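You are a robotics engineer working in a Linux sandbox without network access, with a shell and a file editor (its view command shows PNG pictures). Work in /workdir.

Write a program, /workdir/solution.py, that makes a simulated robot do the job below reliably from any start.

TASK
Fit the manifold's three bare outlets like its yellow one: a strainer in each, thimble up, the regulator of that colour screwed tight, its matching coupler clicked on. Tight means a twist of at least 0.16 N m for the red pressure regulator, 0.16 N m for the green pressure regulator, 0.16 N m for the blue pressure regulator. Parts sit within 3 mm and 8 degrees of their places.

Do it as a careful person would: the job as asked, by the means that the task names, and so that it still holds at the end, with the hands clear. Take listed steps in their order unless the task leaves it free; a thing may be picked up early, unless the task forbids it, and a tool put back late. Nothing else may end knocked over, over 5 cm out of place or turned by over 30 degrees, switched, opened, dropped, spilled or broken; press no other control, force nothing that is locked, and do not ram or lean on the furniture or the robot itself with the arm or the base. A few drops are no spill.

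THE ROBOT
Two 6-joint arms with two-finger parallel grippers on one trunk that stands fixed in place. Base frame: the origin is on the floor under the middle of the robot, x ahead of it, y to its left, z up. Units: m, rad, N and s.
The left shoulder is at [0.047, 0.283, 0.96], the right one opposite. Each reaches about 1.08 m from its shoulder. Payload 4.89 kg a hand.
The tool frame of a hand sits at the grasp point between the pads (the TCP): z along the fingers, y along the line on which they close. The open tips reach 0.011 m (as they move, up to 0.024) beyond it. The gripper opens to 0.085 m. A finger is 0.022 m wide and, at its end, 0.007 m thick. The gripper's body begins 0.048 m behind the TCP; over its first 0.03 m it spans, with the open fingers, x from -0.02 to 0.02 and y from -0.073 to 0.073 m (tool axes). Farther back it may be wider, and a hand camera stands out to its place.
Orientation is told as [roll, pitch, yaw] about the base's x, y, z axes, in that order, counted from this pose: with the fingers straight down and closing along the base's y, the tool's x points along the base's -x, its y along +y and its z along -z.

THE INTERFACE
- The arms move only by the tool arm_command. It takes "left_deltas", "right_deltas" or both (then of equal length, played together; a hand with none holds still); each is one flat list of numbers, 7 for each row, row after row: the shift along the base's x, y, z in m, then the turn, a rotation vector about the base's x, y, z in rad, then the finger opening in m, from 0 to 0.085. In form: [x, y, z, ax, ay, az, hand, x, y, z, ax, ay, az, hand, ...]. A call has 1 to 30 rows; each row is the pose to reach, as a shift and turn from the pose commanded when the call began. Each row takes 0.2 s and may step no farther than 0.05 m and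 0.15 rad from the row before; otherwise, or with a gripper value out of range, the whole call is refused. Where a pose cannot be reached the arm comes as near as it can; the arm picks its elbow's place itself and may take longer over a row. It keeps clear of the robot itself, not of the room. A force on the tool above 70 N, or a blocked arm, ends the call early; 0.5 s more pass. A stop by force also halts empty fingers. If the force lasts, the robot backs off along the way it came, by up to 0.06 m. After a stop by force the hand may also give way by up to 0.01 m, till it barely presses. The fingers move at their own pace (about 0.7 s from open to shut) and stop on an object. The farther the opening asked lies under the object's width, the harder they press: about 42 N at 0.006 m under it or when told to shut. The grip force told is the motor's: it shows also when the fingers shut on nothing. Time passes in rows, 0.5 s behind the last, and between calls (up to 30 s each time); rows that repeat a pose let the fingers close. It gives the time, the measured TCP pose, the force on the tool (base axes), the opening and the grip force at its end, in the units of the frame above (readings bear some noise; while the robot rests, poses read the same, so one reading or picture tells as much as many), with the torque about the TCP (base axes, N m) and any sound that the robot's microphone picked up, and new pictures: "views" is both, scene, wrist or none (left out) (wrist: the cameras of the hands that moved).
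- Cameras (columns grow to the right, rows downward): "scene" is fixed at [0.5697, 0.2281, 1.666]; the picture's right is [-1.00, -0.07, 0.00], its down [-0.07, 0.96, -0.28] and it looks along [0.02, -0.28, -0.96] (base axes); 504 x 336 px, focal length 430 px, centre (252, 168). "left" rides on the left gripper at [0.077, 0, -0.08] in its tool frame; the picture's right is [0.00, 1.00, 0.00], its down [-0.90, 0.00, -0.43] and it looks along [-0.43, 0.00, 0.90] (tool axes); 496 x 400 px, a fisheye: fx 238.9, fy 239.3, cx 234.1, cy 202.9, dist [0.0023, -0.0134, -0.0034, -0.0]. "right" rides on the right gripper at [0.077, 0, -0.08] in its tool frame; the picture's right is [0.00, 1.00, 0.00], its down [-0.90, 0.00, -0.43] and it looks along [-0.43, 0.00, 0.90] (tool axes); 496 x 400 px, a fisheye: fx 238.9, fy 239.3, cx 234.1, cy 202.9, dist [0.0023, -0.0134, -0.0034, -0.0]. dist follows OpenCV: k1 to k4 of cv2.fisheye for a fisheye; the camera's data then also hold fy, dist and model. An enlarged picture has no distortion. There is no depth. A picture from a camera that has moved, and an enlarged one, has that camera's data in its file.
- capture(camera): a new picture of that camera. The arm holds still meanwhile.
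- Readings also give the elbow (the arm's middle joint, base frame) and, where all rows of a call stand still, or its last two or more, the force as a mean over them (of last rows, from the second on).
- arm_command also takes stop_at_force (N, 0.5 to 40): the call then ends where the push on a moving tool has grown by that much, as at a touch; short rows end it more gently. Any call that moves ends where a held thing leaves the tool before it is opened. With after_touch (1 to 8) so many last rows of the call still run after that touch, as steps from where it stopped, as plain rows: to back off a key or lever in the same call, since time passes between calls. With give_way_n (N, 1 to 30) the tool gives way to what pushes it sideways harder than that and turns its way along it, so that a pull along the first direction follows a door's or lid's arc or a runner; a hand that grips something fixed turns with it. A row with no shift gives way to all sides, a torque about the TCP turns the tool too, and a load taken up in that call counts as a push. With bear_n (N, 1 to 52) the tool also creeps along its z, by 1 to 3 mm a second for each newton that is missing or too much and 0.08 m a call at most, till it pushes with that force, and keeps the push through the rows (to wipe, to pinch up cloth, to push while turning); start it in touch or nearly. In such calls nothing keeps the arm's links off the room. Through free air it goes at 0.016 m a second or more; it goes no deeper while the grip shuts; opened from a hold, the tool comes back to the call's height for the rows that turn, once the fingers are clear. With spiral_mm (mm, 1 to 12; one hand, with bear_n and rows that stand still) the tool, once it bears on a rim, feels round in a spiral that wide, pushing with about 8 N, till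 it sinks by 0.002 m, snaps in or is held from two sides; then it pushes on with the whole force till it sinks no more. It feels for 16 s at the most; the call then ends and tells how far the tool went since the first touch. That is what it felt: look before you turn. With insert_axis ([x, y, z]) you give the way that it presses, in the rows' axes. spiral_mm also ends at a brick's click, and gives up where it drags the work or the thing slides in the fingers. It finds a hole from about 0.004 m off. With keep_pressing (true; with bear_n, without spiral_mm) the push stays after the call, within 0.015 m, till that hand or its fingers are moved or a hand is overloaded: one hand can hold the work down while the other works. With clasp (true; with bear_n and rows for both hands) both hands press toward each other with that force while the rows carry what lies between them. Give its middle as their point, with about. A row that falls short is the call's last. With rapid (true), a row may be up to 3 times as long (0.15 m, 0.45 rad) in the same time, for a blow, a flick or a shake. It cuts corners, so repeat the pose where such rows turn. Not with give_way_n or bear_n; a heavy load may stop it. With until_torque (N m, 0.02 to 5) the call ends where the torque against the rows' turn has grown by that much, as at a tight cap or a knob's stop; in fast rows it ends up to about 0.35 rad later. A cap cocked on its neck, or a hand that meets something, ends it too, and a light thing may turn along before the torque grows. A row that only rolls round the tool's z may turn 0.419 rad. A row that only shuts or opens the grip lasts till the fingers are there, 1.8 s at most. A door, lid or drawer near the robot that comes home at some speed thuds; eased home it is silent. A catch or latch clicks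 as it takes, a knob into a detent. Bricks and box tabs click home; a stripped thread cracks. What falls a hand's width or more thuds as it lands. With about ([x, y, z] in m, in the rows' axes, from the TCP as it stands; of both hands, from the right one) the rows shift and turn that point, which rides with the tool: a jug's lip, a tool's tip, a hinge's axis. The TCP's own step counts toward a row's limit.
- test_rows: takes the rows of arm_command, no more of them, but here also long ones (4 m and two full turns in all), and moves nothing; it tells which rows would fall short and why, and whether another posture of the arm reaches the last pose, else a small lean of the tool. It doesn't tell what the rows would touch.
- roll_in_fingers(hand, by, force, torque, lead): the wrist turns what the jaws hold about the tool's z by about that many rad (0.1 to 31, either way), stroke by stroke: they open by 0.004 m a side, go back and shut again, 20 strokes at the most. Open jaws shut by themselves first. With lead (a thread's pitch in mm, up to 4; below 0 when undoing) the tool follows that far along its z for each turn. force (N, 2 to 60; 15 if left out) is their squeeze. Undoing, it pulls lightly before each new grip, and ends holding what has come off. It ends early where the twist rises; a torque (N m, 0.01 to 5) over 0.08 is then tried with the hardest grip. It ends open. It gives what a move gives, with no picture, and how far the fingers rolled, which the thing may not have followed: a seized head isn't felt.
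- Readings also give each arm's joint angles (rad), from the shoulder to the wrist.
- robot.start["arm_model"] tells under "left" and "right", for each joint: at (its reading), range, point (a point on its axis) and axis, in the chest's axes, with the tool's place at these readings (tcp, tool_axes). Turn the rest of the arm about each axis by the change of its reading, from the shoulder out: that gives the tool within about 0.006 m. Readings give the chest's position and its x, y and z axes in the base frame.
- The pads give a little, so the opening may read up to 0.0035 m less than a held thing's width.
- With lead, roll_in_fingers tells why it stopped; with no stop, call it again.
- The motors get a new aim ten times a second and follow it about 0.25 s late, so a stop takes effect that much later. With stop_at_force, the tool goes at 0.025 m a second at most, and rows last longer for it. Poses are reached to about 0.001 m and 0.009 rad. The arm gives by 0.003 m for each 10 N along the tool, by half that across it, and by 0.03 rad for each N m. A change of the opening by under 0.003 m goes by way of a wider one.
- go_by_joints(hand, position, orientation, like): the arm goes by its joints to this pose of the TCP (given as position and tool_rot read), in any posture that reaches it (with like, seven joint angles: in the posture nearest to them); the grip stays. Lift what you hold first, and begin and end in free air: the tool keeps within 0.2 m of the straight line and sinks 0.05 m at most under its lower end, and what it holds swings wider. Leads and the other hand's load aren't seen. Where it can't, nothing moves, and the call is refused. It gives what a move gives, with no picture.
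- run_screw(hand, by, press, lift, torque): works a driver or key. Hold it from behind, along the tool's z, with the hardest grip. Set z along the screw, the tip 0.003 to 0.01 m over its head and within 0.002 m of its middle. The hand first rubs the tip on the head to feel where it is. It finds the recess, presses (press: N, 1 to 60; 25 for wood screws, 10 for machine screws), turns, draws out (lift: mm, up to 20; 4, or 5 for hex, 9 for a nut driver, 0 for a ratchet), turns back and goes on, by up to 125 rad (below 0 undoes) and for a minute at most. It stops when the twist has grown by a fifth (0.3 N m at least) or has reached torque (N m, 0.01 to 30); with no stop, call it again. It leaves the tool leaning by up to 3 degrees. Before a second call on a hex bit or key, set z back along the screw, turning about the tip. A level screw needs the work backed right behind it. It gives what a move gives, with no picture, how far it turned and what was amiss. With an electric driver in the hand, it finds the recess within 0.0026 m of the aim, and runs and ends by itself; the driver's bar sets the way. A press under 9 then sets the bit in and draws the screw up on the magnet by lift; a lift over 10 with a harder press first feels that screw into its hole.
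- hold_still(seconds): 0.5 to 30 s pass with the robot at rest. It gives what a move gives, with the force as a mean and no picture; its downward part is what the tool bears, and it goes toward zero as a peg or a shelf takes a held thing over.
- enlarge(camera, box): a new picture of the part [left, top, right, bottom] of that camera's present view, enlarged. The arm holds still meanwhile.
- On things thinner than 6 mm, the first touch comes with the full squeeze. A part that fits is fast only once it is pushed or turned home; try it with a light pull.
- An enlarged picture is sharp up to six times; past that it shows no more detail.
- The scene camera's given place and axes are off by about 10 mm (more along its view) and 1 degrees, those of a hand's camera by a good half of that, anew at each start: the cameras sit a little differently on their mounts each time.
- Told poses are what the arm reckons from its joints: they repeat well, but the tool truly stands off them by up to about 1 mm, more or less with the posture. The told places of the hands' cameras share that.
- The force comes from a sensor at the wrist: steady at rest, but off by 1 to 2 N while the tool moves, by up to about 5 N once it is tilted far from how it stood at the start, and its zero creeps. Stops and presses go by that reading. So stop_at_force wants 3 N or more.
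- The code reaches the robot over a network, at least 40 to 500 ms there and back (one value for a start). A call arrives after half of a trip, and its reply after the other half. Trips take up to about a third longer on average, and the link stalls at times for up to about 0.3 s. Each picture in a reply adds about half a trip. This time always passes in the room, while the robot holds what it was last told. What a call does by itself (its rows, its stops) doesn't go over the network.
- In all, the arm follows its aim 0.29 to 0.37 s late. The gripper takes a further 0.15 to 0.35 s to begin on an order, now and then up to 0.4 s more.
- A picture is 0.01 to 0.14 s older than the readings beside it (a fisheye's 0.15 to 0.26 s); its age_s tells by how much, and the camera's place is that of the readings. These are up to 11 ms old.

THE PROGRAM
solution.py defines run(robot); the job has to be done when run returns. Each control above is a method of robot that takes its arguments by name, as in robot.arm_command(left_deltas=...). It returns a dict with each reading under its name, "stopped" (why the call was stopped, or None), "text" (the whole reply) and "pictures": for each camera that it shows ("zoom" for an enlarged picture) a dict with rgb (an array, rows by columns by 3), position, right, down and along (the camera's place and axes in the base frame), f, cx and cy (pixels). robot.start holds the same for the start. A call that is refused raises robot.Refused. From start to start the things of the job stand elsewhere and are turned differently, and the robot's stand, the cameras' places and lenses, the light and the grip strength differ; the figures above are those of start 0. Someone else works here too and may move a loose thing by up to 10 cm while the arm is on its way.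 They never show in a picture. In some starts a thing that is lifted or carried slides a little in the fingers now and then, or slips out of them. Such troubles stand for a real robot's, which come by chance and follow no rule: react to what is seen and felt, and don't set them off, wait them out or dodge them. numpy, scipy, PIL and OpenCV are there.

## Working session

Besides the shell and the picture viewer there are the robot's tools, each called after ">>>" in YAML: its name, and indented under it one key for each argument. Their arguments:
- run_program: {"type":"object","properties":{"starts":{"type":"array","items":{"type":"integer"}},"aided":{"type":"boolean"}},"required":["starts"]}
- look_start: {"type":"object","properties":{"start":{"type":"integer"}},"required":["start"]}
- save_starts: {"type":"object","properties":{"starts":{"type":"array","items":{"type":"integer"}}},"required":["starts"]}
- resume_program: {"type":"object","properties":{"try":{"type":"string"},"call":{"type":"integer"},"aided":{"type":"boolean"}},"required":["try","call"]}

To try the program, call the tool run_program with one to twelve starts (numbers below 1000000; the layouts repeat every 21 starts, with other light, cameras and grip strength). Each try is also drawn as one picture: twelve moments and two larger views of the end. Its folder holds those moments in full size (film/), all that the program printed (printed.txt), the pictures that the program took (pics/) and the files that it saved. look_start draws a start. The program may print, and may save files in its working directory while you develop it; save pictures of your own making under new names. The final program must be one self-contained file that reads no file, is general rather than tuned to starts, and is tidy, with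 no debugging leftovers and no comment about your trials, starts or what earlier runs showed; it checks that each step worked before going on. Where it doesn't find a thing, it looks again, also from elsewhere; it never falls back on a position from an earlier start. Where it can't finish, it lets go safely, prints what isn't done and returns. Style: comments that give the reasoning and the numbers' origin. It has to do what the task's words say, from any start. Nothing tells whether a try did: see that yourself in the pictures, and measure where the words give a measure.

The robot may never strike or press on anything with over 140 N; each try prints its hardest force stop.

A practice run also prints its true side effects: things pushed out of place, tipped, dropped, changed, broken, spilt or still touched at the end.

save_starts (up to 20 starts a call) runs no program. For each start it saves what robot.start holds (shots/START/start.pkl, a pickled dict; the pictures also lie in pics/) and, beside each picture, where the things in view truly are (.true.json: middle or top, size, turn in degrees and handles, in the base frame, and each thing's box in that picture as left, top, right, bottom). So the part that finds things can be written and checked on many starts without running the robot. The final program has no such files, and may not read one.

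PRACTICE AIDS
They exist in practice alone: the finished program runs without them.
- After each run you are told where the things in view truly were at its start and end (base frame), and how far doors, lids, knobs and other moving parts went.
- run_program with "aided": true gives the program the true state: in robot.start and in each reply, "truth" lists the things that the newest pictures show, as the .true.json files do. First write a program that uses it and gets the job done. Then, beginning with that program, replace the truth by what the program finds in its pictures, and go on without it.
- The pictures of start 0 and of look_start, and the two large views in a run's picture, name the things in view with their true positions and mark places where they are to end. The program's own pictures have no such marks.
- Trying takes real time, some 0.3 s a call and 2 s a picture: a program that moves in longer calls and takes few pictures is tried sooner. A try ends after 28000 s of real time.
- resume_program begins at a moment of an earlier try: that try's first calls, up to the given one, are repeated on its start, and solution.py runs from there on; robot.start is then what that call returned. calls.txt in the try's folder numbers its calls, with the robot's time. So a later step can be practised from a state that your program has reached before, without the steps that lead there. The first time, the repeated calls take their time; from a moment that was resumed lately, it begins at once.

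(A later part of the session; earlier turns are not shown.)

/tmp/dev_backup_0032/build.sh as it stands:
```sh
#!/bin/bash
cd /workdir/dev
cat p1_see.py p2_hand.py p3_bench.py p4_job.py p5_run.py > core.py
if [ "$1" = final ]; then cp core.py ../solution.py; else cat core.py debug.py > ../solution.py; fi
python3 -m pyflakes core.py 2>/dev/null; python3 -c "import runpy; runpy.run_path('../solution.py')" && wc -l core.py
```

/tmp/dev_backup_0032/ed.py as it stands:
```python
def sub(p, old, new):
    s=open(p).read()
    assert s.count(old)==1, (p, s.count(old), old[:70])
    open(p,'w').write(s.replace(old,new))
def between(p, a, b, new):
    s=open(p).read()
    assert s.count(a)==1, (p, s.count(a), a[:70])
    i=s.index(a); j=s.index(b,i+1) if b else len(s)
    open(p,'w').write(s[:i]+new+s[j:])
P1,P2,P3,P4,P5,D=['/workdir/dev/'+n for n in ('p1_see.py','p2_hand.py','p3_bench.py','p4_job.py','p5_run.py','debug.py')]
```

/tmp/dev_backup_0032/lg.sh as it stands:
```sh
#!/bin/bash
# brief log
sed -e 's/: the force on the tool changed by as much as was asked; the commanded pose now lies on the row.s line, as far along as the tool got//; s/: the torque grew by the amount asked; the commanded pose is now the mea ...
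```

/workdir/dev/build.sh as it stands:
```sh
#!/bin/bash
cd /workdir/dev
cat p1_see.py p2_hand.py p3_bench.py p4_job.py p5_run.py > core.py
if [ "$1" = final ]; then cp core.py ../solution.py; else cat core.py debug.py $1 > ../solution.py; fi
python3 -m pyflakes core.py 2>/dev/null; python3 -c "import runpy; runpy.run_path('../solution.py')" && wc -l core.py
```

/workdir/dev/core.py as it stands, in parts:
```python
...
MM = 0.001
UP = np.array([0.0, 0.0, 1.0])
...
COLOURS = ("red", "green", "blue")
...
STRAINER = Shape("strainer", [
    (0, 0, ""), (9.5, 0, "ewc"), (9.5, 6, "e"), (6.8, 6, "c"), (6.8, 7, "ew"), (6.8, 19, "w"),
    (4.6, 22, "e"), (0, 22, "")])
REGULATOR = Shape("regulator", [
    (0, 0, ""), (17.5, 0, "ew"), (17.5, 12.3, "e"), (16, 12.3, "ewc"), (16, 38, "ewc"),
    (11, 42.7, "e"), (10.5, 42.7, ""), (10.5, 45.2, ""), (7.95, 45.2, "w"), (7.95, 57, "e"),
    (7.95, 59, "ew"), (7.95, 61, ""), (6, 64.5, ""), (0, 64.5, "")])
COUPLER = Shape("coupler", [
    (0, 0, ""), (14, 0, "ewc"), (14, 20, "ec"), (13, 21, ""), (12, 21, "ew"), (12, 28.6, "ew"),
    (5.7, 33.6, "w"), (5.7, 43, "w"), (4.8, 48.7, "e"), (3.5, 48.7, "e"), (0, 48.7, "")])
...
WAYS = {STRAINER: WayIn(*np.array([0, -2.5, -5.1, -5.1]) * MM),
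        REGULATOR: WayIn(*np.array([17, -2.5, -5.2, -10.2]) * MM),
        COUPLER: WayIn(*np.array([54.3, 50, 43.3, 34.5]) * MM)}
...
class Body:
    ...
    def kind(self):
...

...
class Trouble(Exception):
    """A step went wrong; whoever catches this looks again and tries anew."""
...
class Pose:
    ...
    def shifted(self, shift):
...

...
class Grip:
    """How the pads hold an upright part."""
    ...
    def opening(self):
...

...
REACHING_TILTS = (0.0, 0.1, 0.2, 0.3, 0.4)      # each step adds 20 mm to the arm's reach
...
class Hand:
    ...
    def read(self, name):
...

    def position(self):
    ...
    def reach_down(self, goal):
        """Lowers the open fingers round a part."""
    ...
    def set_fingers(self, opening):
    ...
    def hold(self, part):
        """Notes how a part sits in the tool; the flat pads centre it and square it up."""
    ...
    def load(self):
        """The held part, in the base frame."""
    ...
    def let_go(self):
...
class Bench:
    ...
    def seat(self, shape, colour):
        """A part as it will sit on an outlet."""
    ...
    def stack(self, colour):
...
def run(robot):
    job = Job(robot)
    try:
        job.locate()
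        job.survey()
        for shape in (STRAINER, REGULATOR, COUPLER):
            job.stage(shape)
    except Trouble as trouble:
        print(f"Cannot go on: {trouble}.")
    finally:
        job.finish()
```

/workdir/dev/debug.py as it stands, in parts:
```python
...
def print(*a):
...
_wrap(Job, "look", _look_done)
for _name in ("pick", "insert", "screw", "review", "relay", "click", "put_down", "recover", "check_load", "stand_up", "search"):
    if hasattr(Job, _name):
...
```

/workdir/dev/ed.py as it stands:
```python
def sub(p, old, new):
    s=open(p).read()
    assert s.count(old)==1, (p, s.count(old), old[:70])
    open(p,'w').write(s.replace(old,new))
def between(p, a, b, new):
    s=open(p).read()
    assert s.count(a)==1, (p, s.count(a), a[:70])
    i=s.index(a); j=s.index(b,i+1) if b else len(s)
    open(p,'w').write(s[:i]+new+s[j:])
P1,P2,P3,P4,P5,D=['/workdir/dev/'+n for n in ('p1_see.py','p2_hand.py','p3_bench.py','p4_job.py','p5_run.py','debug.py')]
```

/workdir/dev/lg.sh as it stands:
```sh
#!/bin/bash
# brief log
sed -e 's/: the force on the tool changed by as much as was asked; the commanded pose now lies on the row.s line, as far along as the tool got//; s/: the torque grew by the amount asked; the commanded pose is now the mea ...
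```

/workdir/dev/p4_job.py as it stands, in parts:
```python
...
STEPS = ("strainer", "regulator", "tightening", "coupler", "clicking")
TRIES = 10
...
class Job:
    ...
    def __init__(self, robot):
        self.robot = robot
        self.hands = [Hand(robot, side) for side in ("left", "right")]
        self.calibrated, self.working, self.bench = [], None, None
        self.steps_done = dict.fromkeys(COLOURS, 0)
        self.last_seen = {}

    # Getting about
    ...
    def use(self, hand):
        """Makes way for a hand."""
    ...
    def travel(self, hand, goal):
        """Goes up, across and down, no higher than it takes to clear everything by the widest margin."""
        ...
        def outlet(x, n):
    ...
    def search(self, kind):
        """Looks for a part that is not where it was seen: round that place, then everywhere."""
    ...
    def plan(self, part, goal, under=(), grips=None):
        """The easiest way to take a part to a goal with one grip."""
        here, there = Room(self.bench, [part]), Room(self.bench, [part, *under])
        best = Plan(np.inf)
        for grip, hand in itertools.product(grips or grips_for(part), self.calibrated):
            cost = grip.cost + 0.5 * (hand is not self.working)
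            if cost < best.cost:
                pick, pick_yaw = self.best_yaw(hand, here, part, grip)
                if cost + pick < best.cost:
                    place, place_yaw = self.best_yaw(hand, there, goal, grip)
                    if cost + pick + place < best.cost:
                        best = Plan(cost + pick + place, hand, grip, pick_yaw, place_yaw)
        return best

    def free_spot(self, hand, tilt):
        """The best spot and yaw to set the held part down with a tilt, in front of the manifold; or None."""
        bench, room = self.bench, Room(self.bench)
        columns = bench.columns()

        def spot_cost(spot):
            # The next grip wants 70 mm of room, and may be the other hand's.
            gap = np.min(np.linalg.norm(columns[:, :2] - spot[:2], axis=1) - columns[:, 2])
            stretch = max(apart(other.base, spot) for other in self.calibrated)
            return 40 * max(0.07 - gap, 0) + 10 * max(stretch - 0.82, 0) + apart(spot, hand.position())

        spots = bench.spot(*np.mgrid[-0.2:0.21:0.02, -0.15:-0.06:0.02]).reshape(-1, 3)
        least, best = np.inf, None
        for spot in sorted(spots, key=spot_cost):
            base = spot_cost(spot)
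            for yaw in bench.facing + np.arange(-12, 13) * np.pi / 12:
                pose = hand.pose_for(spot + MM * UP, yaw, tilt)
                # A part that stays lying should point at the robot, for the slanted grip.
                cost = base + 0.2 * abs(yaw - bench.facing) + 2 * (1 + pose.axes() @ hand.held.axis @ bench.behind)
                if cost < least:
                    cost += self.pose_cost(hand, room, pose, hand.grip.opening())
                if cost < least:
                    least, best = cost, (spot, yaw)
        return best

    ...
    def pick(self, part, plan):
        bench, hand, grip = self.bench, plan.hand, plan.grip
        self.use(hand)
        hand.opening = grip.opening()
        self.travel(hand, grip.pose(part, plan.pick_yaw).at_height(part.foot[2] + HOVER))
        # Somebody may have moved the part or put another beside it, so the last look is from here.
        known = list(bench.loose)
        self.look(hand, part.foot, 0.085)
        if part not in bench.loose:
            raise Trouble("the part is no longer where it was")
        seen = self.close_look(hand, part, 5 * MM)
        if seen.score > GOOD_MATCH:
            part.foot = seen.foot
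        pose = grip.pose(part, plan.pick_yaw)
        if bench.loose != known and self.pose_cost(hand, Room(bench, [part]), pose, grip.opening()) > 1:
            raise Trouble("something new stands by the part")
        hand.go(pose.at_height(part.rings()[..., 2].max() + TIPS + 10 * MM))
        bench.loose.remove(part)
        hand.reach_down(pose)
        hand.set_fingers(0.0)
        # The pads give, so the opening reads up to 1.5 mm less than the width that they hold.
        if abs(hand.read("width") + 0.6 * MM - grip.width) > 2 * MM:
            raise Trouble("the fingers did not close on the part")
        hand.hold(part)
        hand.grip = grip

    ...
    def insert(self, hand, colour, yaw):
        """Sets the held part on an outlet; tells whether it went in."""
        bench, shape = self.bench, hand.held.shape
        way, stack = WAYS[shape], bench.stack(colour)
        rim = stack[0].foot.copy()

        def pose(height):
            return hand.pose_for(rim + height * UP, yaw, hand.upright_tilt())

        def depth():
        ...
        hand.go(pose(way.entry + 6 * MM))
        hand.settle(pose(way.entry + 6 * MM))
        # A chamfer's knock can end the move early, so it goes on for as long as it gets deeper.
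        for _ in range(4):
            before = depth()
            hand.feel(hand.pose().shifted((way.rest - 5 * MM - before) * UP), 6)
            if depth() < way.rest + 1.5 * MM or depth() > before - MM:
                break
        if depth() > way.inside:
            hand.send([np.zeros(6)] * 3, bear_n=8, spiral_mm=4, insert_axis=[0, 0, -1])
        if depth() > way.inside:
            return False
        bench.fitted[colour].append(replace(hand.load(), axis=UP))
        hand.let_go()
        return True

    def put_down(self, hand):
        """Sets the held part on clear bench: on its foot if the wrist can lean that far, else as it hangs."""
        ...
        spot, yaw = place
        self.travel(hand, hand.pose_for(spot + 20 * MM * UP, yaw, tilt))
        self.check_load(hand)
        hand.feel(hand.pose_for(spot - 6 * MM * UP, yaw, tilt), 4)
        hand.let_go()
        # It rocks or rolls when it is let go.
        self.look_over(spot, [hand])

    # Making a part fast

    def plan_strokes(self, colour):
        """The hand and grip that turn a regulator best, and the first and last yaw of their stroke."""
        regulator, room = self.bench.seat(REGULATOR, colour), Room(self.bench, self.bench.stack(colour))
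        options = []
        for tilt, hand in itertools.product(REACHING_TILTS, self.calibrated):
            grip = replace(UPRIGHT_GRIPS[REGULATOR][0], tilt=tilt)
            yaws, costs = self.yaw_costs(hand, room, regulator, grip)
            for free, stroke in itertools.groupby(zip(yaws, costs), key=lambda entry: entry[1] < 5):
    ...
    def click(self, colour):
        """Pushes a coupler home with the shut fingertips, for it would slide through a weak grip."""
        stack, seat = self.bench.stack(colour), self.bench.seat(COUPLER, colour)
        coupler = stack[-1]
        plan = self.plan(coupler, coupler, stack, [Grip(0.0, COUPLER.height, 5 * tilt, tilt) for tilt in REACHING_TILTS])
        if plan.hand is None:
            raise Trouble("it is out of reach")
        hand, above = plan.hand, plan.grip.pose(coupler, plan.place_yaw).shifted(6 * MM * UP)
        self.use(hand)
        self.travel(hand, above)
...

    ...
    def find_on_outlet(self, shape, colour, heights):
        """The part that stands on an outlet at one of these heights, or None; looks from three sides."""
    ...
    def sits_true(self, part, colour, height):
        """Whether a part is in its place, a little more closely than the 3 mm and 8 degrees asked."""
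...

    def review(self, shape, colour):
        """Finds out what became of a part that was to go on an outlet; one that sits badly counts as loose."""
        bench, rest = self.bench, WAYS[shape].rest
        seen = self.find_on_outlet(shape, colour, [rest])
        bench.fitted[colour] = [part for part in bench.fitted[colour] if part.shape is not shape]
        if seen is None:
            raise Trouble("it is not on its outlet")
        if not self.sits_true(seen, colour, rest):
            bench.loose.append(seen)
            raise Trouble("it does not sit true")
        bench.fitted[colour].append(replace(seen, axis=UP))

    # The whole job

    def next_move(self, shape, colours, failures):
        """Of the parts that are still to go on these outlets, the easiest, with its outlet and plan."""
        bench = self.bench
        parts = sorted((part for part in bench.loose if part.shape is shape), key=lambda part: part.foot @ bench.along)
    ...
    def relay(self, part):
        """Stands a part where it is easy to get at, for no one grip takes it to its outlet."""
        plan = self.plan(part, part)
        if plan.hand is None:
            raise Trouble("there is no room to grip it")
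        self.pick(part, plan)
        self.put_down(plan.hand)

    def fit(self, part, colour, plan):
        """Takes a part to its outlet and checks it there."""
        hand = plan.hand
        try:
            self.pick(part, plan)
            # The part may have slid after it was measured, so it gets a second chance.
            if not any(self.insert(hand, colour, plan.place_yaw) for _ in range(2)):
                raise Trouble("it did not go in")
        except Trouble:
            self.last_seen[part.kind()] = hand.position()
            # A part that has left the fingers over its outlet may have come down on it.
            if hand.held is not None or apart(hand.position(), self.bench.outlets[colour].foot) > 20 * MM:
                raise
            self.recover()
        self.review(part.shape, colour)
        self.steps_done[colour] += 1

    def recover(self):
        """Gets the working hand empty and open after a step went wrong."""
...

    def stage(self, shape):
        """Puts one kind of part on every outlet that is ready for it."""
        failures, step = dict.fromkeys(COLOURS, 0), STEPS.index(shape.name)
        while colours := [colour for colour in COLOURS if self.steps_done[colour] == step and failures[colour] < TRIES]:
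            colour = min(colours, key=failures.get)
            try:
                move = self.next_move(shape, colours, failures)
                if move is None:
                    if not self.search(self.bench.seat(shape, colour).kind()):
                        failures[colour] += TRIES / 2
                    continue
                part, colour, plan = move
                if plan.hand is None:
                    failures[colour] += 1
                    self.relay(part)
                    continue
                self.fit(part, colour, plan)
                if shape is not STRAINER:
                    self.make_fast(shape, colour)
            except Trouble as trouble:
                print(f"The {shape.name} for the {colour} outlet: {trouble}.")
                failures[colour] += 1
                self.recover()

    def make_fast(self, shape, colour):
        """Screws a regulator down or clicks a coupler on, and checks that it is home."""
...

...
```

View /workdir/pics/m.png

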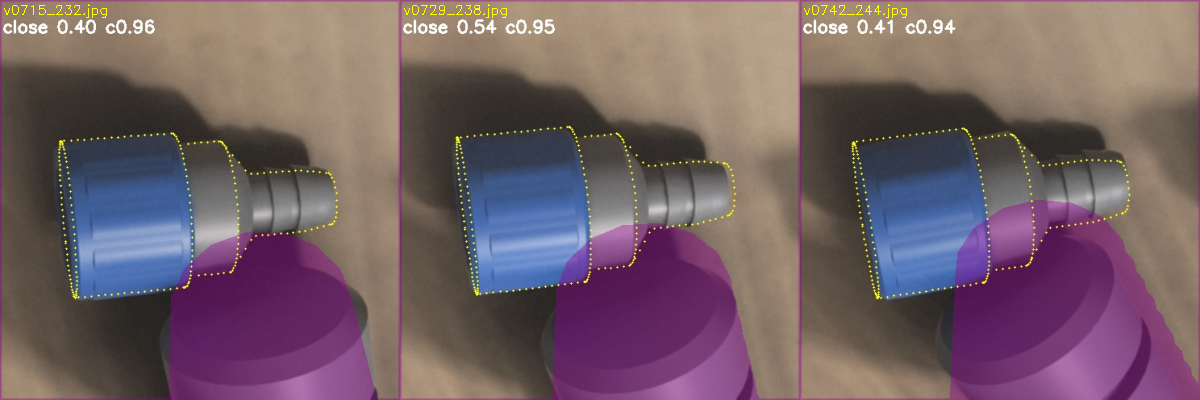

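```bash
cd /workdir/dev; python3 - <<'E'
from ed import *
sub(P4,"""        if abs(hand.read("width") + 0.6 * MM - grip.width) > 2 * MM:""","""        if abs(hand.read("width") + 0.6 * MM - grip.width) > max(2 * MM, 0.1 * grip.width):""")
sub(P4,'''        """Sets the held part on an outlet; tells whether it went in."""''','''        """Sets the held part on an outlet and lets go of it there."""''')
sub(P4,"""        if depth() > way.inside:
            return False
        bench.fitted[colour].append(replace(hand.load(), axis=UP))
        hand.let_go()
        return True
""","""        if depth() > way.inside:
            raise Trouble("it did not go in")
        bench.fitted[colour].append(replace(hand.load(), axis=UP))
        hand.let_go()
""")
sub(P4,"""    # Making a part fast
""",'''    def clear_outlet(self, colour):
        """Pinches off whatever lies across an outlet's rim, as a strainer does that has tipped in its seat."""
        strainer = self.bench.seat(STRAINER, colour)
        # Such a strainer sticks out by 22 mm from the axis; the tips stay 1.5 mm over the rim.
        grips = [Grip(40 * MM, 1.5 * MM - WAYS[STRAINER].home, 5 * tilt, tilt) for tilt in REACHING_TILTS]
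        plan = self.plan(strainer, strainer, self.bench.stack(colour), grips)
        hand, pose = plan.hand, plan.grip.pose(strainer, plan.place_yaw)
        self.use(hand)
        hand.opening = plan.grip.opening()
        self.travel(hand, pose.shifted(30 * MM * UP))
        hand.reach_down(pose)
        hand.set_fingers(0.0)
        if hand.read("width") > 3 * MM:
            hand.hold(strainer)
            hand.grip = replace(plan.grip, width=float(hand.read("width")))
            self.put_down(hand)

    # Making a part fast
''')
# plan raises instead of returning an empty plan
sub(P4,'''        """The easiest way to take a part to a goal with one grip."""''','''        """The easiest way to take a part to a goal with one grip; it has no hand if there is none."""''')
sub(P4,"""        plan = self.plan(strainer, strainer, self.bench.stack(colour), grips)
""","""        plan = self.plan_grip(strainer, self.bench.stack(colour), grips)
""")
sub(P4,"""    def free_spot(self, hand, tilt):""",'''    def plan_grip(self, part, under=(), grips=None):
        """The easiest way to get at a part where it is."""
        plan = self.plan(part, part, under, grips)
        if plan.hand is None:
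            raise Trouble("there is no room to get at it")
        return plan

    def free_spot(self, hand, tilt):''')
sub(P4,"""        plan = self.plan(coupler, coupler, stack, [Grip(0.0, COUPLER.height, 5 * tilt, tilt) for tilt in REACHING_TILTS])
        if plan.hand is None:
            raise Trouble("it is out of reach")
""","""        plan = self.plan_grip(coupler, stack, [Grip(0.0, COUPLER.height, 5 * tilt, tilt) for tilt in REACHING_TILTS])
""")
sub(P4,"""        plan = self.plan(part, part)
        if plan.hand is None:
            raise Trouble("there is no room to grip it")
        self.pick(part, plan)""","""        plan = self.plan_grip(part)
        self.pick(part, plan)""")
between(P4,"    def review(self, shape, colour):","    # The whole job",'''    def review(self, shape, colour):
        """Finds out what became of a part that was to go on an outlet; one that sits badly counts as loose."""
        bench, rest = self.bench, WAYS[shape].rest
        seen = self.find_on_outlet(shape, colour, [rest])
        bench.fitted[colour] = [part for part in bench.fitted[colour] if part.shape is not shape]
        self.steps_done[colour] = STEPS.index(shape.name)
        if seen is None:
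            if shape is STRAINER:
                self.clear_outlet(colour)
            raise Trouble(f"no {shape.name} stands on the outlet")
        if not self.sits_true(seen, colour, rest):
            bench.loose.append(seen)
            raise Trouble(f"the {shape.name} does not sit true")
        bench.fitted[colour].append(replace(seen, axis=UP))
        self.steps_done[colour] += 1

''')
between(P4,"    def fit(self, part, colour, plan):","    def recover(self):",'''    def fit(self, part, colour, plan):
        """Takes a part to its outlet and checks it there."""
        hand = plan.hand
        self.use(hand)
        if part.shape is REGULATOR:
            # The regulator hides the strainer for good, so this is the last chance to see it upset.
            self.review(STRAINER, colour)
        self.pick(part, plan)
        try:
            self.insert(hand, colour, plan.place_yaw)
        except Trouble as trouble:
            # A part that has left the fingers may still have come down on its outlet.
            print(f"Setting the {part.shape.name} on the {colour} outlet: {trouble}.")
            self.last_seen[part.kind()] = hand.position()
            self.recover()
        self.review(part.shape, colour)

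''')
sub(P4,"""        known = list(bench.loose)
""","""        known, self.last_seen[part.kind()] = list(bench.loose), part.foot
""")
between(P4,"    def stage(self, shape):","    def make_fast(",'''    def stage(self, shape):
        """Puts one kind of part on every outlet that is ready for it."""
        failures, step = self.failures[shape], STEPS.index(shape.name)
        while colours := [colour for colour in COLOURS if self.steps_done[colour] == step and failures[colour] < TRIES]:
            colour = min(colours, key=failures.get)
            try:
                move = self.next_move(shape, colours, failures)
                if move is None:
                    if not self.search(self.bench.seat(shape, colour).kind()):
                        failures[colour] += TRIES / 2
                    continue
                part, colour, plan = move
                if plan.hand is None:
                    failures[colour] += 1
                    self.relay(part)
                    continue
                self.fit(part, colour, plan)
                if shape is not STRAINER:
                    self.make_fast(shape, colour)
            except Trouble as trouble:
                print(f"The {shape.name} for the {colour} outlet: {trouble}.")
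                failures[colour] += 1
                self.recover()

''')
sub(P4,"""        self.last_seen = {}
""","""        self.failures = {shape: dict.fromkeys(COLOURS, 0) for shape in WAYS}
        self.last_seen = {}
""")
sub(P5,"""        for shape in (STRAINER, REGULATOR, COUPLER):
""","""        # A strainer that is found upset sends its outlet back to the first stage.
        for shape in (STRAINER, REGULATOR) * 3 + (COUPLER,):
""")
sub(D,'"stand_up", "search"','"clear_outlet", "search"')
E
./build.sh
```

```text
1577 core.py
```

>>> run_program:
  starts: [21,23,27,29,14,15,37,38,19,20]

```text
start 21: the program ran to its end; ended at 560 s after 364 calls; force stops 0; side effects: none; picture: runs/025_start21/film.png
truly, at the start (base frame, m): thimble strainer middle [0.686, 0.245, 0.731], turned 5.0 degrees; thimble strainer middle [0.742, 0.016, 0.731], turned -27.0 degrees; thimble strainer middle [0.605, 0.152, 0.731], turned -29.0 degrees; red pressure regulator middle [0.617, -0.134, 0.752], turned -59.0 degrees; red hose coupler middle [0.691, 0.169, 0.744], turned 37.0 degrees; green pressure regulator middle [0.693, -0.045, 0.752], turned -22.0 degrees; green hose coupler middle [0.62, -0.207, 0.744], turned 42.0 degrees; blue pressure regulator middle [0.634, 0.02, 0.752], turned -19.0 degrees; blue hose coupler middle [0.706, 0.105, 0.744], turned -174.0 degrees; red array lead middle [0.89, 0.507, 0.723]
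truly, at the end (base frame, m): thimble strainer middle [0.775, 0.025, 0.793], turned -19.0 degrees; thimble strainer middle [0.774, -0.118, 0.793], turned -27.0 degrees; thimble strainer middle [0.775, -0.046, 0.793], turned -29.0 degrees; red pressure regulator middle [0.775, 0.026, 0.809], turned -96.0 degrees; red hose coupler middle [0.775, 0.026, 0.846], turned 52.0 degrees; green pressure regulator middle [0.775, -0.046, 0.809], turned -21.0 degrees; green hose coupler middle [0.775, -0.046, 0.846], turned 42.0 degrees; blue pressure regulator middle [0.775, -0.118, 0.809], turned 5.0 degrees; blue hose coupler middle [0.775, -0.118, 0.846], turned 156.0 degrees
[560] end, real seconds 542 cpu 24

start 23: the program ran to its end; ended at 1019 s after 530 calls; force stops 0; side effects: none; picture: runs/025_start23/film.png
truly, at the start (base frame, m): thimble strainer middle [0.812, 0.297, 0.731], turned 22.0 degrees; thimble strainer middle [0.789, -0.098, 0.731], turned -26.0 degrees; thimble strainer middle [0.735, -0.144, 0.731], turned -125.0 degrees; red pressure regulator middle [0.746, 0.095, 0.752], turned 68.0 degrees; red hose coupler middle [0.769, -0.026, 0.744], turned 102.0 degrees; green pressure regulator middle [0.872, 0.198, 0.752], turned -118.0 degrees; green hose coupler middle [0.853, -0.184, 0.744], turned 86.0 degrees; blue pressure regulator middle [0.938, 0.175, 0.752], turned -81.0 degrees; blue hose coupler middle [0.886, -0.035, 0.744], turned 89.0 degrees
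truly, at the end (base frame, m): thimble strainer middle [0.925, -0.118, 0.793], turned -132.0 degrees; red pressure regulator middle [0.925, 0.026, 0.809], turned 102.0 degrees; red hose coupler middle [0.925, 0.026, 0.846], turned 117.0 degrees; green pressure regulator middle [0.925, -0.046, 0.809], turned -171.0 degrees; green hose coupler middle [0.925, -0.046, 0.846], turned 85.0 degrees; blue pressure regulator middle [0.925, -0.118, 0.809], turned 41.0 degrees; blue hose coupler middle [0.925, -0.118, 0.846], turned 89.0 degrees
[113] The strainer for the green outlet: the fingers did not close on the part.
[167] The strainer for the green outlet: the left hand did not get there (out of reach).
[1019] end, real seconds 935 cpu 35

start 27: the program ran to its end; ended at 576 s after 366 calls; force stops 0; side effects: none; picture: runs/025_start27/film.png
truly, at the start (base frame, m): thimble strainer middle [0.728, -0.31, 0.731], turned -152.0 degrees; thimble strainer middle [0.711, -0.146, 0.731], turned 73.0 degrees; thimble strainer middle [0.753, -0.175, 0.731], turned 84.0 degrees; red pressure regulator middle [0.659, -0.174, 0.752], turned 171.0 degrees; red hose coupler middle [0.747, 0.107, 0.744], turned -143.0 degrees; green pressure regulator middle [0.763, -0.113, 0.752], turned 131.0 degrees; green hose coupler middle [0.723, -0.36, 0.744], turned 98.0 degrees; blue pressure regulator middle [0.686, -0.24, 0.752], turned 135.0 degrees; blue hose coupler middle [0.638, -0.372, 0.744], turned -109.0 degrees
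truly, at the end (base frame, m): thimble strainer middle [0.825, -0.218, 0.793], turned 169.0 degrees; thimble strainer middle [0.825, -0.074, 0.793], turned 36.0 degrees; thimble strainer middle [0.825, -0.146, 0.793], turned 46.0 degrees; red pressure regulator middle [0.825, -0.074, 0.809], turned -145.0 degrees; red hose coupler middle [0.825, -0.074, 0.846], turned -143.0 degrees; green pressure regulator middle [0.825, -0.146, 0.809], turned 131.0 degrees; green hose coupler middle [0.825, -0.146, 0.846], turned 98.0 degrees; blue pressure regulator middle [0.825, -0.218, 0.809], turned 105.0 degrees; blue hose coupler middle [0.825, -0.218, 0.846], turned -109.0 degrees
[576] end, real seconds 568 cpu 23

start 29: the program ran to its end; ended at 588 s after 350 calls; force stops 0; side effects: none; picture: runs/025_start29/film.png
truly, at the start (base frame, m): thimble strainer middle [0.696, 0.043, 0.731], turned -88.0 degrees; thimble strainer middle [0.64, 0.209, 0.731], turned 5.0 degrees; thimble strainer middle [0.657, 0.025, 0.731], turned -77.0 degrees; red pressure regulator middle [0.772, -0.168, 0.752], turned 143.0 degrees; red hose coupler middle [0.747, 0.043, 0.744], turned 37.0 degrees; green pressure regulator middle [0.715, 0.238, 0.752], turned 56.0 degrees; green hose coupler middle [0.768, -0.092, 0.744], turned 165.0 degrees; blue pressure regulator middle [0.656, 0.094, 0.752], turned 105.0 degrees; blue hose coupler middle [0.889, -0.155, 0.744], turned 57.0 degrees
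truly, at the end (base frame, m): thimble strainer middle [0.825, 0.004, 0.793], turned -79.0 degrees; thimble strainer middle [0.824, 0.076, 0.793], turned 29.0 degrees; thimble strainer middle [0.825, -0.069, 0.793], turned -41.0 degrees; red pressure regulator middle [0.825, 0.076, 0.809], turned 173.0 degrees; red hose coupler middle [0.825, 0.076, 0.846], turned 37.0 degrees; green pressure regulator middle [0.825, 0.004, 0.809], turned 27.0 degrees; green hose coupler middle [0.825, 0.004, 0.846], turned 165.0 degrees; blue pressure regulator middle [0.825, -0.068, 0.809], turned 105.0 degrees; blue hose coupler middle [0.825, -0.068, 0.846], turned 57.0 degrees
[587] end, real seconds 559 cpu 21

start 14: the program ran to its end; ended at 872 s after 451 calls; force stops 0; side effects: none; picture: runs/025_start14/film.png
truly, at the start (base frame, m): thimble strainer middle [0.835, -0.15, 0.731], turned -153.0 degrees; thimble strainer middle [0.817, 0.252, 0.731], turned -63.0 degrees; thimble strainer middle [0.777, -0.15, 0.731], turned -174.0 degrees; red pressure regulator middle [0.723, -0.23, 0.752], turned -152.0 degrees; red hose coupler middle [0.714, 0.269, 0.744], turned 156.0 degrees; green pressure regulator middle [0.767, 0.19, 0.752], turned -5.0 degrees; green hose coupler middle [0.797, -0.055, 0.744], turned 27.0 degrees; blue pressure regulator middle [0.931, -0.021, 0.752], turned 150.0 degrees; blue hose coupler middle [0.95, -0.204, 0.744], turned 37.0 degrees
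truly, at the end (base frame, m): thimble strainer middle [0.875, 0.003, 0.793], turned -154.0 degrees; thimble strainer middle [0.876, 0.076, 0.793], turned -95.0 degrees; thimble strainer middle [0.875, -0.069, 0.793], turned -171.0 degrees; red pressure regulator middle [0.875, 0.076, 0.809], turned -107.0 degrees; red hose coupler middle [0.875, 0.076, 0.846], turned 157.0 degrees; green pressure regulator middle [0.875, 0.004, 0.809], turned -8.0 degrees; green hose coupler middle [0.875, 0.004, 0.846], turned 26.0 degrees; blue pressure regulator middle [0.875, -0.068, 0.809], turned 143.0 degrees; blue hose coupler middle [0.875, -0.068, 0.846], turned 165.0 degrees
[520] The regulator for the blue outlet: the part is no longer where it was.
[748] Setting the coupler on the blue outlet: the part slipped out of the fingers.
[760] The coupler for the blue outlet: no coupler stands on the outlet.
[872] end, real seconds 775 cpu 29

start 15: the program ran to its end; ended at 686 s after 390 calls; force stops 0; side effects: none; picture: runs/025_start15/film.png
truly, at the start (base frame, m): thimble strainer middle [0.906, -0.222, 0.731], turned -79.0 degrees; thimble strainer middle [0.836, -0.04, 0.731], turned 61.0 degrees; thimble strainer middle [0.776, -0.22, 0.731], turned -165.0 degrees; red pressure regulator middle [0.69, 0.07, 0.752], turned 150.0 degrees; red hose coupler middle [0.856, 0.159, 0.744], turned 163.0 degrees; green pressure regulator middle [0.748, -0.16, 0.752], turned -124.0 degrees; green hose coupler middle [0.709, -0.087, 0.744], turned 166.0 degrees; blue pressure regulator middle [0.801, 0.044, 0.752], turned 110.0 degrees; blue hose coupler middle [0.724, -0.246, 0.744], turned -112.0 degrees
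truly, at the end (base frame, m): thimble strainer middle [0.875, -0.168, 0.793], turned -42.0 degrees; thimble strainer middle [0.875, -0.025, 0.793], turned 85.0 degrees; thimble strainer middle [0.875, -0.096, 0.793], turned -159.0 degrees; red pressure regulator middle [0.875, -0.024, 0.809], turned -180.0 degrees; red hose coupler middle [0.875, -0.024, 0.846], turned 171.0 degrees; green pressure regulator middle [0.875, -0.096, 0.809], turned -125.0 degrees; green hose coupler middle [0.875, -0.096, 0.846], turned 166.0 degrees; blue pressure regulator middle [0.875, -0.168, 0.809], turned 117.0 degrees; blue hose coupler middle [0.875, -0.168, 0.846], turned -112.0 degrees
[686] end, real seconds 641 cpu 23

start 37: the program ran to its end; ended at 560 s after 351 calls; force stops 0; side effects: none; picture: runs/025_start37/film.png
truly, at the start (base frame, m): thimble strainer middle [0.688, 0.238, 0.731], turned -123.0 degrees; thimble strainer middle [0.795, 0.286, 0.731], turned -57.0 degrees; thimble strainer middle [0.838, 0.058, 0.731], turned -163.0 degrees; red pressure regulator middle [0.662, -0.174, 0.752], turned 84.0 degrees; red hose coupler middle [0.711, 0.407, 0.744], turned -83.0 degrees; green pressure regulator middle [0.659, 0.066, 0.752], turned -154.0 degrees; green hose coupler middle [0.662, 0.143, 0.744], turned 164.0 degrees; blue pressure regulator middle [0.618, 0.298, 0.752], turned 10.0 degrees; blue hose coupler middle [0.738, -0.093, 0.744], turned -135.0 degrees
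truly, at the end (base frame, m): thimble strainer middle [0.775, 0.055, 0.793], turned -123.0 degrees; thimble strainer middle [0.775, 0.126, 0.793], turned -125.0 degrees; thimble strainer middle [0.775, -0.018, 0.793], turned -163.0 degrees; red pressure regulator middle [0.775, 0.126, 0.809], turned 39.0 degrees; red hose coupler middle [0.775, 0.126, 0.846], turned -84.0 degrees; green pressure regulator middle [0.775, 0.054, 0.809], turned 175.0 degrees; green hose coupler middle [0.775, 0.054, 0.846], turned 165.0 degrees; blue pressure regulator middle [0.775, -0.018, 0.809], turned 10.0 degrees; blue hose coupler middle [0.775, -0.018, 0.846], turned -150.0 degrees
[559] end, real seconds 540 cpu 20

start 38: the program ran to its end; ended at 619 s after 374 calls; force stops 0; side effects: none; picture: runs/025_start38/film.png
truly, at the start (base frame, m): thimble strainer middle [0.701, -0.032, 0.731], turned 86.0 degrees; thimble strainer middle [0.696, 0.258, 0.731], turned -172.0 degrees; thimble strainer middle [0.653, 0.122, 0.731], turned 124.0 degrees; red pressure regulator middle [0.746, -0.179, 0.752], turned -150.0 degrees; red hose coupler middle [0.685, 0.068, 0.744], turned -94.0 degrees; green pressure regulator middle [0.83, -0.065, 0.752], turned -146.0 degrees; green hose coupler middle [0.831, -0.155, 0.744], turned 137.0 degrees; blue pressure regulator middle [0.837, 0.013, 0.752], turned 174.0 degrees; blue hose coupler middle [0.697, -0.267, 0.744], turned 88.0 degrees
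truly, at the end (base frame, m): thimble strainer middle [0.775, -0.118, 0.793], turned 85.0 degrees; thimble strainer middle [0.774, 0.026, 0.793], turned 157.0 degrees; thimble strainer middle [0.775, -0.046, 0.793], turned 124.0 degrees; red pressure regulator middle [0.775, 0.026, 0.809], turned 149.0 degrees; red hose coupler middle [0.775, 0.026, 0.846], turned -95.0 degrees; green pressure regulator middle [0.775, -0.046, 0.809], turned 177.0 degrees; green hose coupler middle [0.775, -0.046, 0.846], turned 138.0 degrees; blue pressure regulator middle [0.775, -0.118, 0.809], turned 173.0 degrees; blue hose coupler middle [0.775, -0.118, 0.846], turned 89.0 degrees
[131] The strainer for the red outlet: the strainer does not sit true.
[618] end, real seconds 591 cpu 26

start 19: the program ran to its end; ended at 633 s after 359 calls; force stops 0; side effects: none; picture: runs/025_start19/film.png
truly, at the start (base frame, m): thimble strainer middle [0.787, 0.271, 0.731], turned -45.0 degrees; thimble strainer middle [0.681, 0.32, 0.731], turned -137.0 degrees; thimble strainer middle [0.89, -0.184, 0.731], turned 68.0 degrees; red pressure regulator middle [0.869, -0.115, 0.752], turned 96.0 degrees; red hose coupler middle [0.842, 0.303, 0.744], turned -2.0 degrees; green pressure regulator middle [0.86, 0.061, 0.752], turned 74.0 degrees; green hose coupler middle [0.782, 0.018, 0.744], turned -26.0 degrees; blue pressure regulator middle [0.718, 0.028, 0.752], turned 14.0 degrees; blue hose coupler middle [0.667, 0.107, 0.744], turned 102.0 degrees
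truly, at the end (base frame, m): thimble strainer middle [0.825, 0.004, 0.793], turned -46.0 degrees; thimble strainer middle [0.825, 0.076, 0.793], turned -167.0 degrees; thimble strainer middle [0.825, -0.068, 0.793], turned 82.0 degrees; red pressure regulator middle [0.825, 0.076, 0.809], turned 142.0 degrees; red hose coupler middle [0.825, 0.076, 0.846], turned -2.0 degrees; green pressure regulator middle [0.825, 0.004, 0.809], turned 36.0 degrees; green hose coupler middle [0.825, 0.004, 0.846], turned -26.0 degrees; blue pressure regulator middle [0.825, -0.068, 0.809], turned 14.0 degrees; blue hose coupler middle [0.825, -0.068, 0.846], turned 103.0 degrees
[632] end, real seconds 594 cpu 25

start 20: the program ran to its end; ended at 580 s after 342 calls; force stops 0; side effects: none; picture: runs/025_start20/film.png
truly, at the start (base frame, m): thimble strainer middle [0.478, -0.093, 0.731], turned 110.0 degrees; thimble strainer middle [0.609, 0.248, 0.731], turned -126.0 degrees; thimble strainer middle [0.614, -0.046, 0.731], turned -169.0 degrees; red pressure regulator middle [0.428, -0.103, 0.752], turned -23.0 degrees; red hose coupler middle [0.533, 0.07, 0.744], turned -41.0 degrees; green pressure regulator middle [0.521, 0.279, 0.752], turned 147.0 degrees; green hose coupler middle [0.652, 0.141, 0.744], turned -98.0 degrees; blue pressure regulator middle [0.446, 0.018, 0.752], turned 164.0 degrees; blue hose coupler middle [0.545, -0.083, 0.744], turned -135.0 degrees; measuring jug middle [0.78, -0.13, 0.792], turned 70.0 degrees; sealed battery No. 1 middle [0.73, 0.2, 0.77], turned -86.0 degrees
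truly, at the end (base frame, m): thimble strainer middle [0.575, -0.018, 0.793], turned 103.0 degrees; thimble strainer middle [0.575, 0.125, 0.793], turned -178.0 degrees; thimble strainer middle [0.575, 0.054, 0.793], turned -169.0 degrees; red pressure regulator middle [0.575, 0.126, 0.809], turned -67.0 degrees; red hose coupler middle [0.575, 0.126, 0.846], turned -41.0 degrees; green pressure regulator middle [0.575, 0.054, 0.809], turned 147.0 degrees; green hose coupler middle [0.575, 0.054, 0.846], turned -83.0 degrees; blue pressure regulator middle [0.575, -0.018, 0.809], turned 137.0 degrees; blue hose coupler middle [0.575, -0.018, 0.846], turned -157.0 degrees
[245] The regulator for the blue outlet: the part is no longer where it was.
[580] end, real seconds 556 cpu 26
```

```bash
cd /workdir; dev/lg.sh 025_start23 | grep -E "PRINT|== (search|pick|review)|TROUBLE|look |FIT" | awk -F'[][]' '$2+0>100 && $2+0<480' | cut -c1-170 | awk 'NR<40 || NR%4==0' | head -70; echo; dev/lg.sh 025_start38 | awk -F'[][]' '$2+0>112 && $2+0<160' | cut -c1-230
```

```text
[ 102.3 #74] == review ['strainer', 'blue']
[ 104.4 #76] === FIT red strainer [789.8 -98.6 721.6] ax s0.83 -> green right cost 1.1 h9 tilt 0.20 aside 0 yaws 0.13 -0.00
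[ 104.4 #76] == pick ['red strainer [789.8 -98.6 721.6] ax s0.83', 'right cost 1.1 h9 tilt 0.20 aside 0 yaws 0.13 -0.00']
[ 107.8 #78] look right gc(853,-185); bc(886,-36); rc(769,-26); rs(790,-99); br(939,174); gr(872,198); rs(813,296); rr(747,94)
[ 113.5 #82] TROUBLE in pick the fingers did not close on the part
[ 113.5 #82] TROUBLE in pick the fingers did not close on the part
[ 113.5 #82] TROUBLE in fit the fingers did not close on the part
[ 113.5 #82] PRINT The strainer for the green outlet: the fingers did not close on the part.
[ 115.2 #83] === FIT red strainer [812.5 295.7 721.6] ax s0.69 -> red left cost 2.2 h9 tilt 0.30 aside 0 yaws -0.00 0.13
[ 120.1 #84] == pick ['red strainer [812.5 295.7 721.6] ax s0.69', 'left cost 2.2 h9 tilt 0.30 aside 0 yaws -0.00 0.13']
[ 123.6 #86] look left gc(853,-185); bc(886,-36); rc(769,-26); br(939,174); gr(872,198); rs(813,296); rr(747,94)
[ 161.9 #100] == review ['strainer', 'red']
[ 165.3 #103] == search [(<<run_path>.Shape object at 0x7f2e28e60590>, 'red')]
[ 167.3 #104] TROUBLE in search the left hand did not get there (out of reach)
[ 167.3 #104] PRINT The strainer for the green outlet: the left hand did not get there (out of reach).
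[ 168.6 #105] == search [(<<run_path>.Shape object at 0x7f2e28e60590>, 'red')]
[ 171.8 #108] look left gc(853,-185); bc(886,-36); rc(769,-26); br(939,174); gr(872,198); rr(747,94)
[ 171.8 #110] look left gc(853,-185); bc(886,-36); rc(769,-26); br(939,174); gr(872,198); rr(747,94)
[ 175.2 #113] look left gc(853,-185); bc(886,-36); rc(769,-26); br(939,174); gr(872,198); rr(747,94)
[ 175.2 #116] look left gc(853,-185); bc(886,-36); rc(769,-26); br(939,174); gr(872,198); rr(747,94)
[ 179.6 #119] look left gc(853,-185); bc(886,-36); rc(769,-26); br(939,174); gr(872,198); rr(747,94)
[ 179.6 #121] look left gc(853,-185); bc(886,-36); rc(769,-26); br(939,174); gr(872,198); rr(747,94)
[ 189.4 #125] look right gc(853,-185); bc(886,-36); rc(769,-26); br(939,174); gr(872,198); rr(747,94)
[ 189.4 #126] look right gc(853,-185); bc(886,-36); rc(769,-26); br(939,174); gr(872,198); rr(747,94)
[ 191.9 #130] look right gc(853,-185); bc(886,-36); rc(769,-26); br(939,174); gr(872,198); rr(747,94); rs(753,-190)
[ 191.9 #131] look right gc(853,-185); bc(886,-36); rc(769,-26); br(939,174); gr(872,198); rr(747,94); rs(753,-190)
[ 191.9 #131] === FIT red strainer [ 753.2 -190.3  721.6] ax s0.65 -> green right cost 1.0 h9 tilt 0.20 aside 0 yaws -0.00 -0.00
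[ 191.9 #131] == pick ['red strainer [ 753.2 -190.3  721.6] ax s0.65', 'right cost 1.0 h9 tilt 0.20 aside 0 yaws -0.00 -0.00']
[ 194.9 #133] look right gc(853,-185); bc(886,-36); rc(769,-26); br(939,174); gr(872,198); rr(747,94); rs(753,-190)
[ 213.2 #146] == review ['strainer', 'green']
[ 214.9 #148] === FIT red regulator [746.8  93.6 721.6] ax s0.71 -> red right cost 1.7 h18 tilt 0.30 aside 0 yaws -0.00 0.52
[ 214.9 #148] == review ['strainer', 'red']
[ 226.0 #154] == pick ['red regulator [746.8  93.6 721.6] ax s0.71', 'right cost 1.7 h18 tilt 0.30 aside 0 yaws -0.00 0.52']
[ 229.3 #156] look right gc(853,-185); bc(886,-36); rc(769,-26); br(939,174); gr(872,198); rr(747,94)
[ 244.6 #166] == review ['regulator', 'red']
[ 473.6 #274] === FIT green regulator [871.8 197.5 721.6] ax s0.81 -> green left cost 3.0 h18 tilt 0.40 aside 0 yaws -0.00 -0.92

[ 113.0 #84]     {'saf': 6} -> stopped in row 3 [0.7754, 0.0264, 0.8195] F [-0.5, -0.3, 0.1] T [0.06, 0.03, 0.02] w 0.0131
[ 118.2 #85]     {'bear_n': 8, 'spiral_mm': 4, 'insert_axis': [0, 0, -1]} -> stopped in row 3: it sank and bears again, or is held from two sides; the commanded pose is now the measured one [0.7739, 0.0274, 0.8161] F [-2.36, 0.18,
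[ 118.2 #85]    let go at red strainer [773.7  26.6 784.1] ax s0.70 F [-2.36  0.18  7.09]
[ 120.0 #86] == review ['strainer', 'red']
[ 122.4 #88]    close pic 88 red strainer [778.   24.2 782.9] ax[-0.08  0.02  1.  ] s0.35 c0.82 d[ 2.8 -1.2  0. ]
[ 126.7 #90]    close pic 90 red strainer [776.   25.7 782.9] ax[-0.12  0.07  0.99] s0.42 c0.76 d[0.7 0.3 0. ]
[ 131.2 #92]    close pic 92 red strainer [775.7  24.6 782.9] ax[-0.06  0.1   0.99] s0.56 c0.75 d[ 0.5 -0.8  0. ]
[ 131.2 #92] TROUBLE in review the strainer does not sit true
[ 131.2 #92] TROUBLE in fit the strainer does not sit true
[ 131.2 #92] PRINT The strainer for the red outlet: the strainer does not sit true.
[ 131.2 #92] == recover
[ 133.2 #93] === FIT red strainer [701.2 -33.  721. ] ax s0.75 -> blue right cost 0.5 h9 tilt 0.00 aside 0 yaws -0.01 -0.01
[ 138.4 #94] == pick ['red strainer [701.2 -33.  721. ] ax s0.75', 'right cost 0.5 h9 tilt 0.00 aside 0 yaws -0.01 -0.01']
[ 142.7 #96] look right rr(745,-180); bc(696,-268); rc(685,67); rs(701,-33); br(837,12); gr(830,-66); gc(830,-156); rs(776,25)
[ 142.7 #97]    close pic 97 red strainer [701.1 -32.5 721. ] ax s0.85 c0.93 d[-0.1  0.4  0. ]
[ 147.1 #99]     {'saf': 6} -> None [0.7015, -0.0327, 0.7546] F [0.41, -0.19, -0.07] T [-0.03, 0.04, -0.01] w 0.023
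[ 149.1 #100]    held [ 0.4048  0.     33.0973] [ 0. -0. -1.] w 0.0131 26.1
[ 149.1 #100] == insert ['right', 'blue', -0.00]
[ 151.7 #101] == check_load ['right']
[ 151.7 #102]    check_load pic 102 red strainer [ 774.4 -118.1  819.4] ax[-0.02  0.01  1.  ] s0.55 c0.89 d[ 0.4  0.2 10.4] | red strainer [ 774.3 -118.1  819.6] ax[-0.02  0.01  1.  ] s0.54 c0.89 d[0.3 0.2 7.6] | red strainer [ 77
[ 151.7 #102]    held [ 0.0043  0.     31.6773] [ 0.0192  0.     -0.9998] w 0.0131
[ 151.7 #103]    close pic 103 blue outlet [ 774.8 -118.1  788.1] ax s0.87 c0.96 d[0.3 0.5 0.1]
[ 153.8 #104]    settled [ 0.0831 -0.0137 -0.3265 -6.9926  1.2109 -0.2721]
[ 155.4 #105]     {'saf': 6} -> stopped in row 5 [0.7755, -0.1178, 0.8155] F [0.2, 0.1, 1.1] T [-0.02, 0.02, -0.01] w 0.0131
[ 155.4 #105]    let go at red strainer [ 774.9 -117.9  783.8] ax s0.55 F [0.2 0.1 1.1]
[ 157.2 #106] == review ['strainer', 'blue']
[ 159.4 #108]    close pic 108 red strainer [ 774.4 -117.6  782.9] ax[0.03 0.   1.  ] s0.70 c0.82 d[-0.  1.  0.]
[ 159.4 #108] === FIT red strainer [775.7  24.6 782.9] ax[-0.06  0.1   0.99] s0.56 -> red right cost 3.5 h9 tilt 0.00 aside 0 yaws -0.40 -0.53
[ 159.4 #108] == pick ['red strainer [775.7  24.6 782.9] ax[-0.06  0.1   0.99] s0.56', 'right cost 3.5 h9 tilt 0.00 aside 0 yaws -0.40 -0.53']
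```

```bash
cd /workdir; dev/lg.sh 025_start14 | awk -F'[][]' '$2+0>725 && $2+0<800' | cut -c1-330 | grep -v "exam pic"; grep -n "" runs/025_start14/printed.txt | tail
```

```text
[ 728.3 #374]    close pic 374 red coupler [874.5  74.3 821.4] ax s0.67 c0.82 d[-0.3  0.1  0. ]
[ 728.3 #375]    close pic 375 red coupler [872.2  74.7 830.2] ax[-0.04 -0.    1.  ] s0.40 c0.81 d[-2.6  0.5  0. ]
[ 728.3 #375] === FIT blue coupler [ 949.7 -205.6  719.9] ax s0.81 -> blue right cost 1.1 h5 tilt 0.10 aside 0 yaws -0.00 -0.00
[ 733.7 #376] == pick ['blue coupler [ 949.7 -205.6  719.9] ax s0.81', 'right cost 1.1 h5 tilt 0.10 aside 0 yaws -0.00 -0.00']
[ 738.3 #378] look right bc(950,-206)
[ 738.3 #379]    close pic 379 blue coupler [ 949.5 -206.2  719.9] ax s0.78 c0.90 d[-0.2 -0.5  0. ]
[ 744.3 #381]     {'saf': 6} -> None [0.9474, -0.2048, 0.7509] F [0.46, -0.1, 0.33] T [0.06, 0.05, 0.03] w 0.0381
[ 746.2 #382]    held [ 0.8307  0.     30.2767] [-0.1028 -0.     -0.9947] w 0.0276 34.3
[ 746.2 #382] == insert ['right', 'blue', -0.00]
[ 748.6 #383]     {} -> stopped in row 8: the held thing left the tool; the commanded pose is now the measured one [0.9259, -0.1661, 0.8925] F [1.8, -2.3, -2.2] T [0.23, 0.21, 0.06] w 0.0
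[ 748.6 #383] TROUBLE in insert the part slipped out of the fingers
[ 748.6 #383] PRINT Setting the coupler on the blue outlet: the part slipped out of the fingers.
[ 748.6 #383] == recover
[ 750.6 #384] == review ['coupler', 'blue']
[ 752.5 #386]    close pic 386 blue coupler [866.3 -70.5 830.2] ax[ 0.07 -0.    1.  ] s0.15 c0.58 d[-8.  -0.7  0. ]
[ 756.0 #388]    close pic 388 blue coupler [870.  -76.4 830.2] ax[0.02 0.05 1.  ] s0.16 c0.58 d[-4.3 -6.7  0. ]
[ 760.8 #390]    close pic 390 blue coupler [870.  -64.1 830.2] ax[ 0.01 -0.03  1.  ] s0.18 c0.61 d[-4.3  5.7  0. ]
[ 760.8 #390] TROUBLE in review no coupler stands on the outlet
[ 760.8 #390] TROUBLE in fit no coupler stands on the outlet
[ 760.8 #390] PRINT The coupler for the blue outlet: no coupler stands on the outlet.
[ 760.8 #390] == recover
[ 763.3 #391] == search [(<<run_path>.Shape object at 0x7fd8d29b51d0>, 'blue')]
[ 766.2 #394] look right 
[ 766.2 #397] look right bc(973,-196)
[ 766.2 #397] == relay ['blue coupler [ 972.8 -196.2  734.1] ax[ 0.82  0.57 -0.02] s0.67']
[ 766.2 #397] == pick ['blue coupler [ 972.8 -196.2  734.1] ax[ 0.82  0.57 -0.02] s0.67', 'right cost 7.5 h14 tilt 0.40 aside 0 yaws 0.60 0.60']
[ 774.0 #399] look right bc(973,-196)
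[ 774.0 #400]    close pic 400 blue coupler [ 973.1 -196.3  734.1] ax[ 0.82  0.57 -0.02] s0.59 c0.92 d[ 0.3 -0.1  0. ]
[ 779.4 #402]     {'saf': 6} -> None [0.977, -0.1925, 0.7532] F [0.65, 0.02, 0.43] T [0.02, 0.09, 0.05] w 0.0381
[ 781.4 #403]    held [11.3556  0.     14.9193] [-0.912  -0.      0.4102] w 0.028 33.2
[ 781.4 #403] == put_down ['right']
[ 781.4 #403]    free spot tilt 0.40 (array([ 0.7243, -0.0813,  0.7199]), 2.87)
[ 788.6 #404] == check_load ['right']
[ 788.6 #405]    check_load pic 405 blue coupler [723.4 -80.4 753.4] ax[-0.97  0.25 -0.01] s0.72 c0.77 d[-1.1  0.9 -1. ]
[ 788.6 #405]    held [10.516  -0.     16.3728] [-0.9169  0.      0.3992] w 0.028
[ 791.3 #406]     {'saf': 4} -> stopped in row 7 [0.7211, -0.0793, 0.7532] F [0.1, -0.3, 0.3] T [0.07, 0.04, -0.04] w 0.028
[ 791.3 #406]    let go at blue coupler [724.1 -81.1 733.1] ax[-0.96  0.26 -0.01] s0.72 F [ 0.1 -0.3  0.3]
1:[520] The regulator for the blue outlet: the part is no longer where it was.
2:[748] Setting the coupler on the blue outlet: the part slipped out of the fingers.
3:[760] The coupler for the blue outlet: no coupler stands on the outlet.
4:[872] end, real seconds 775 cpu 29
```

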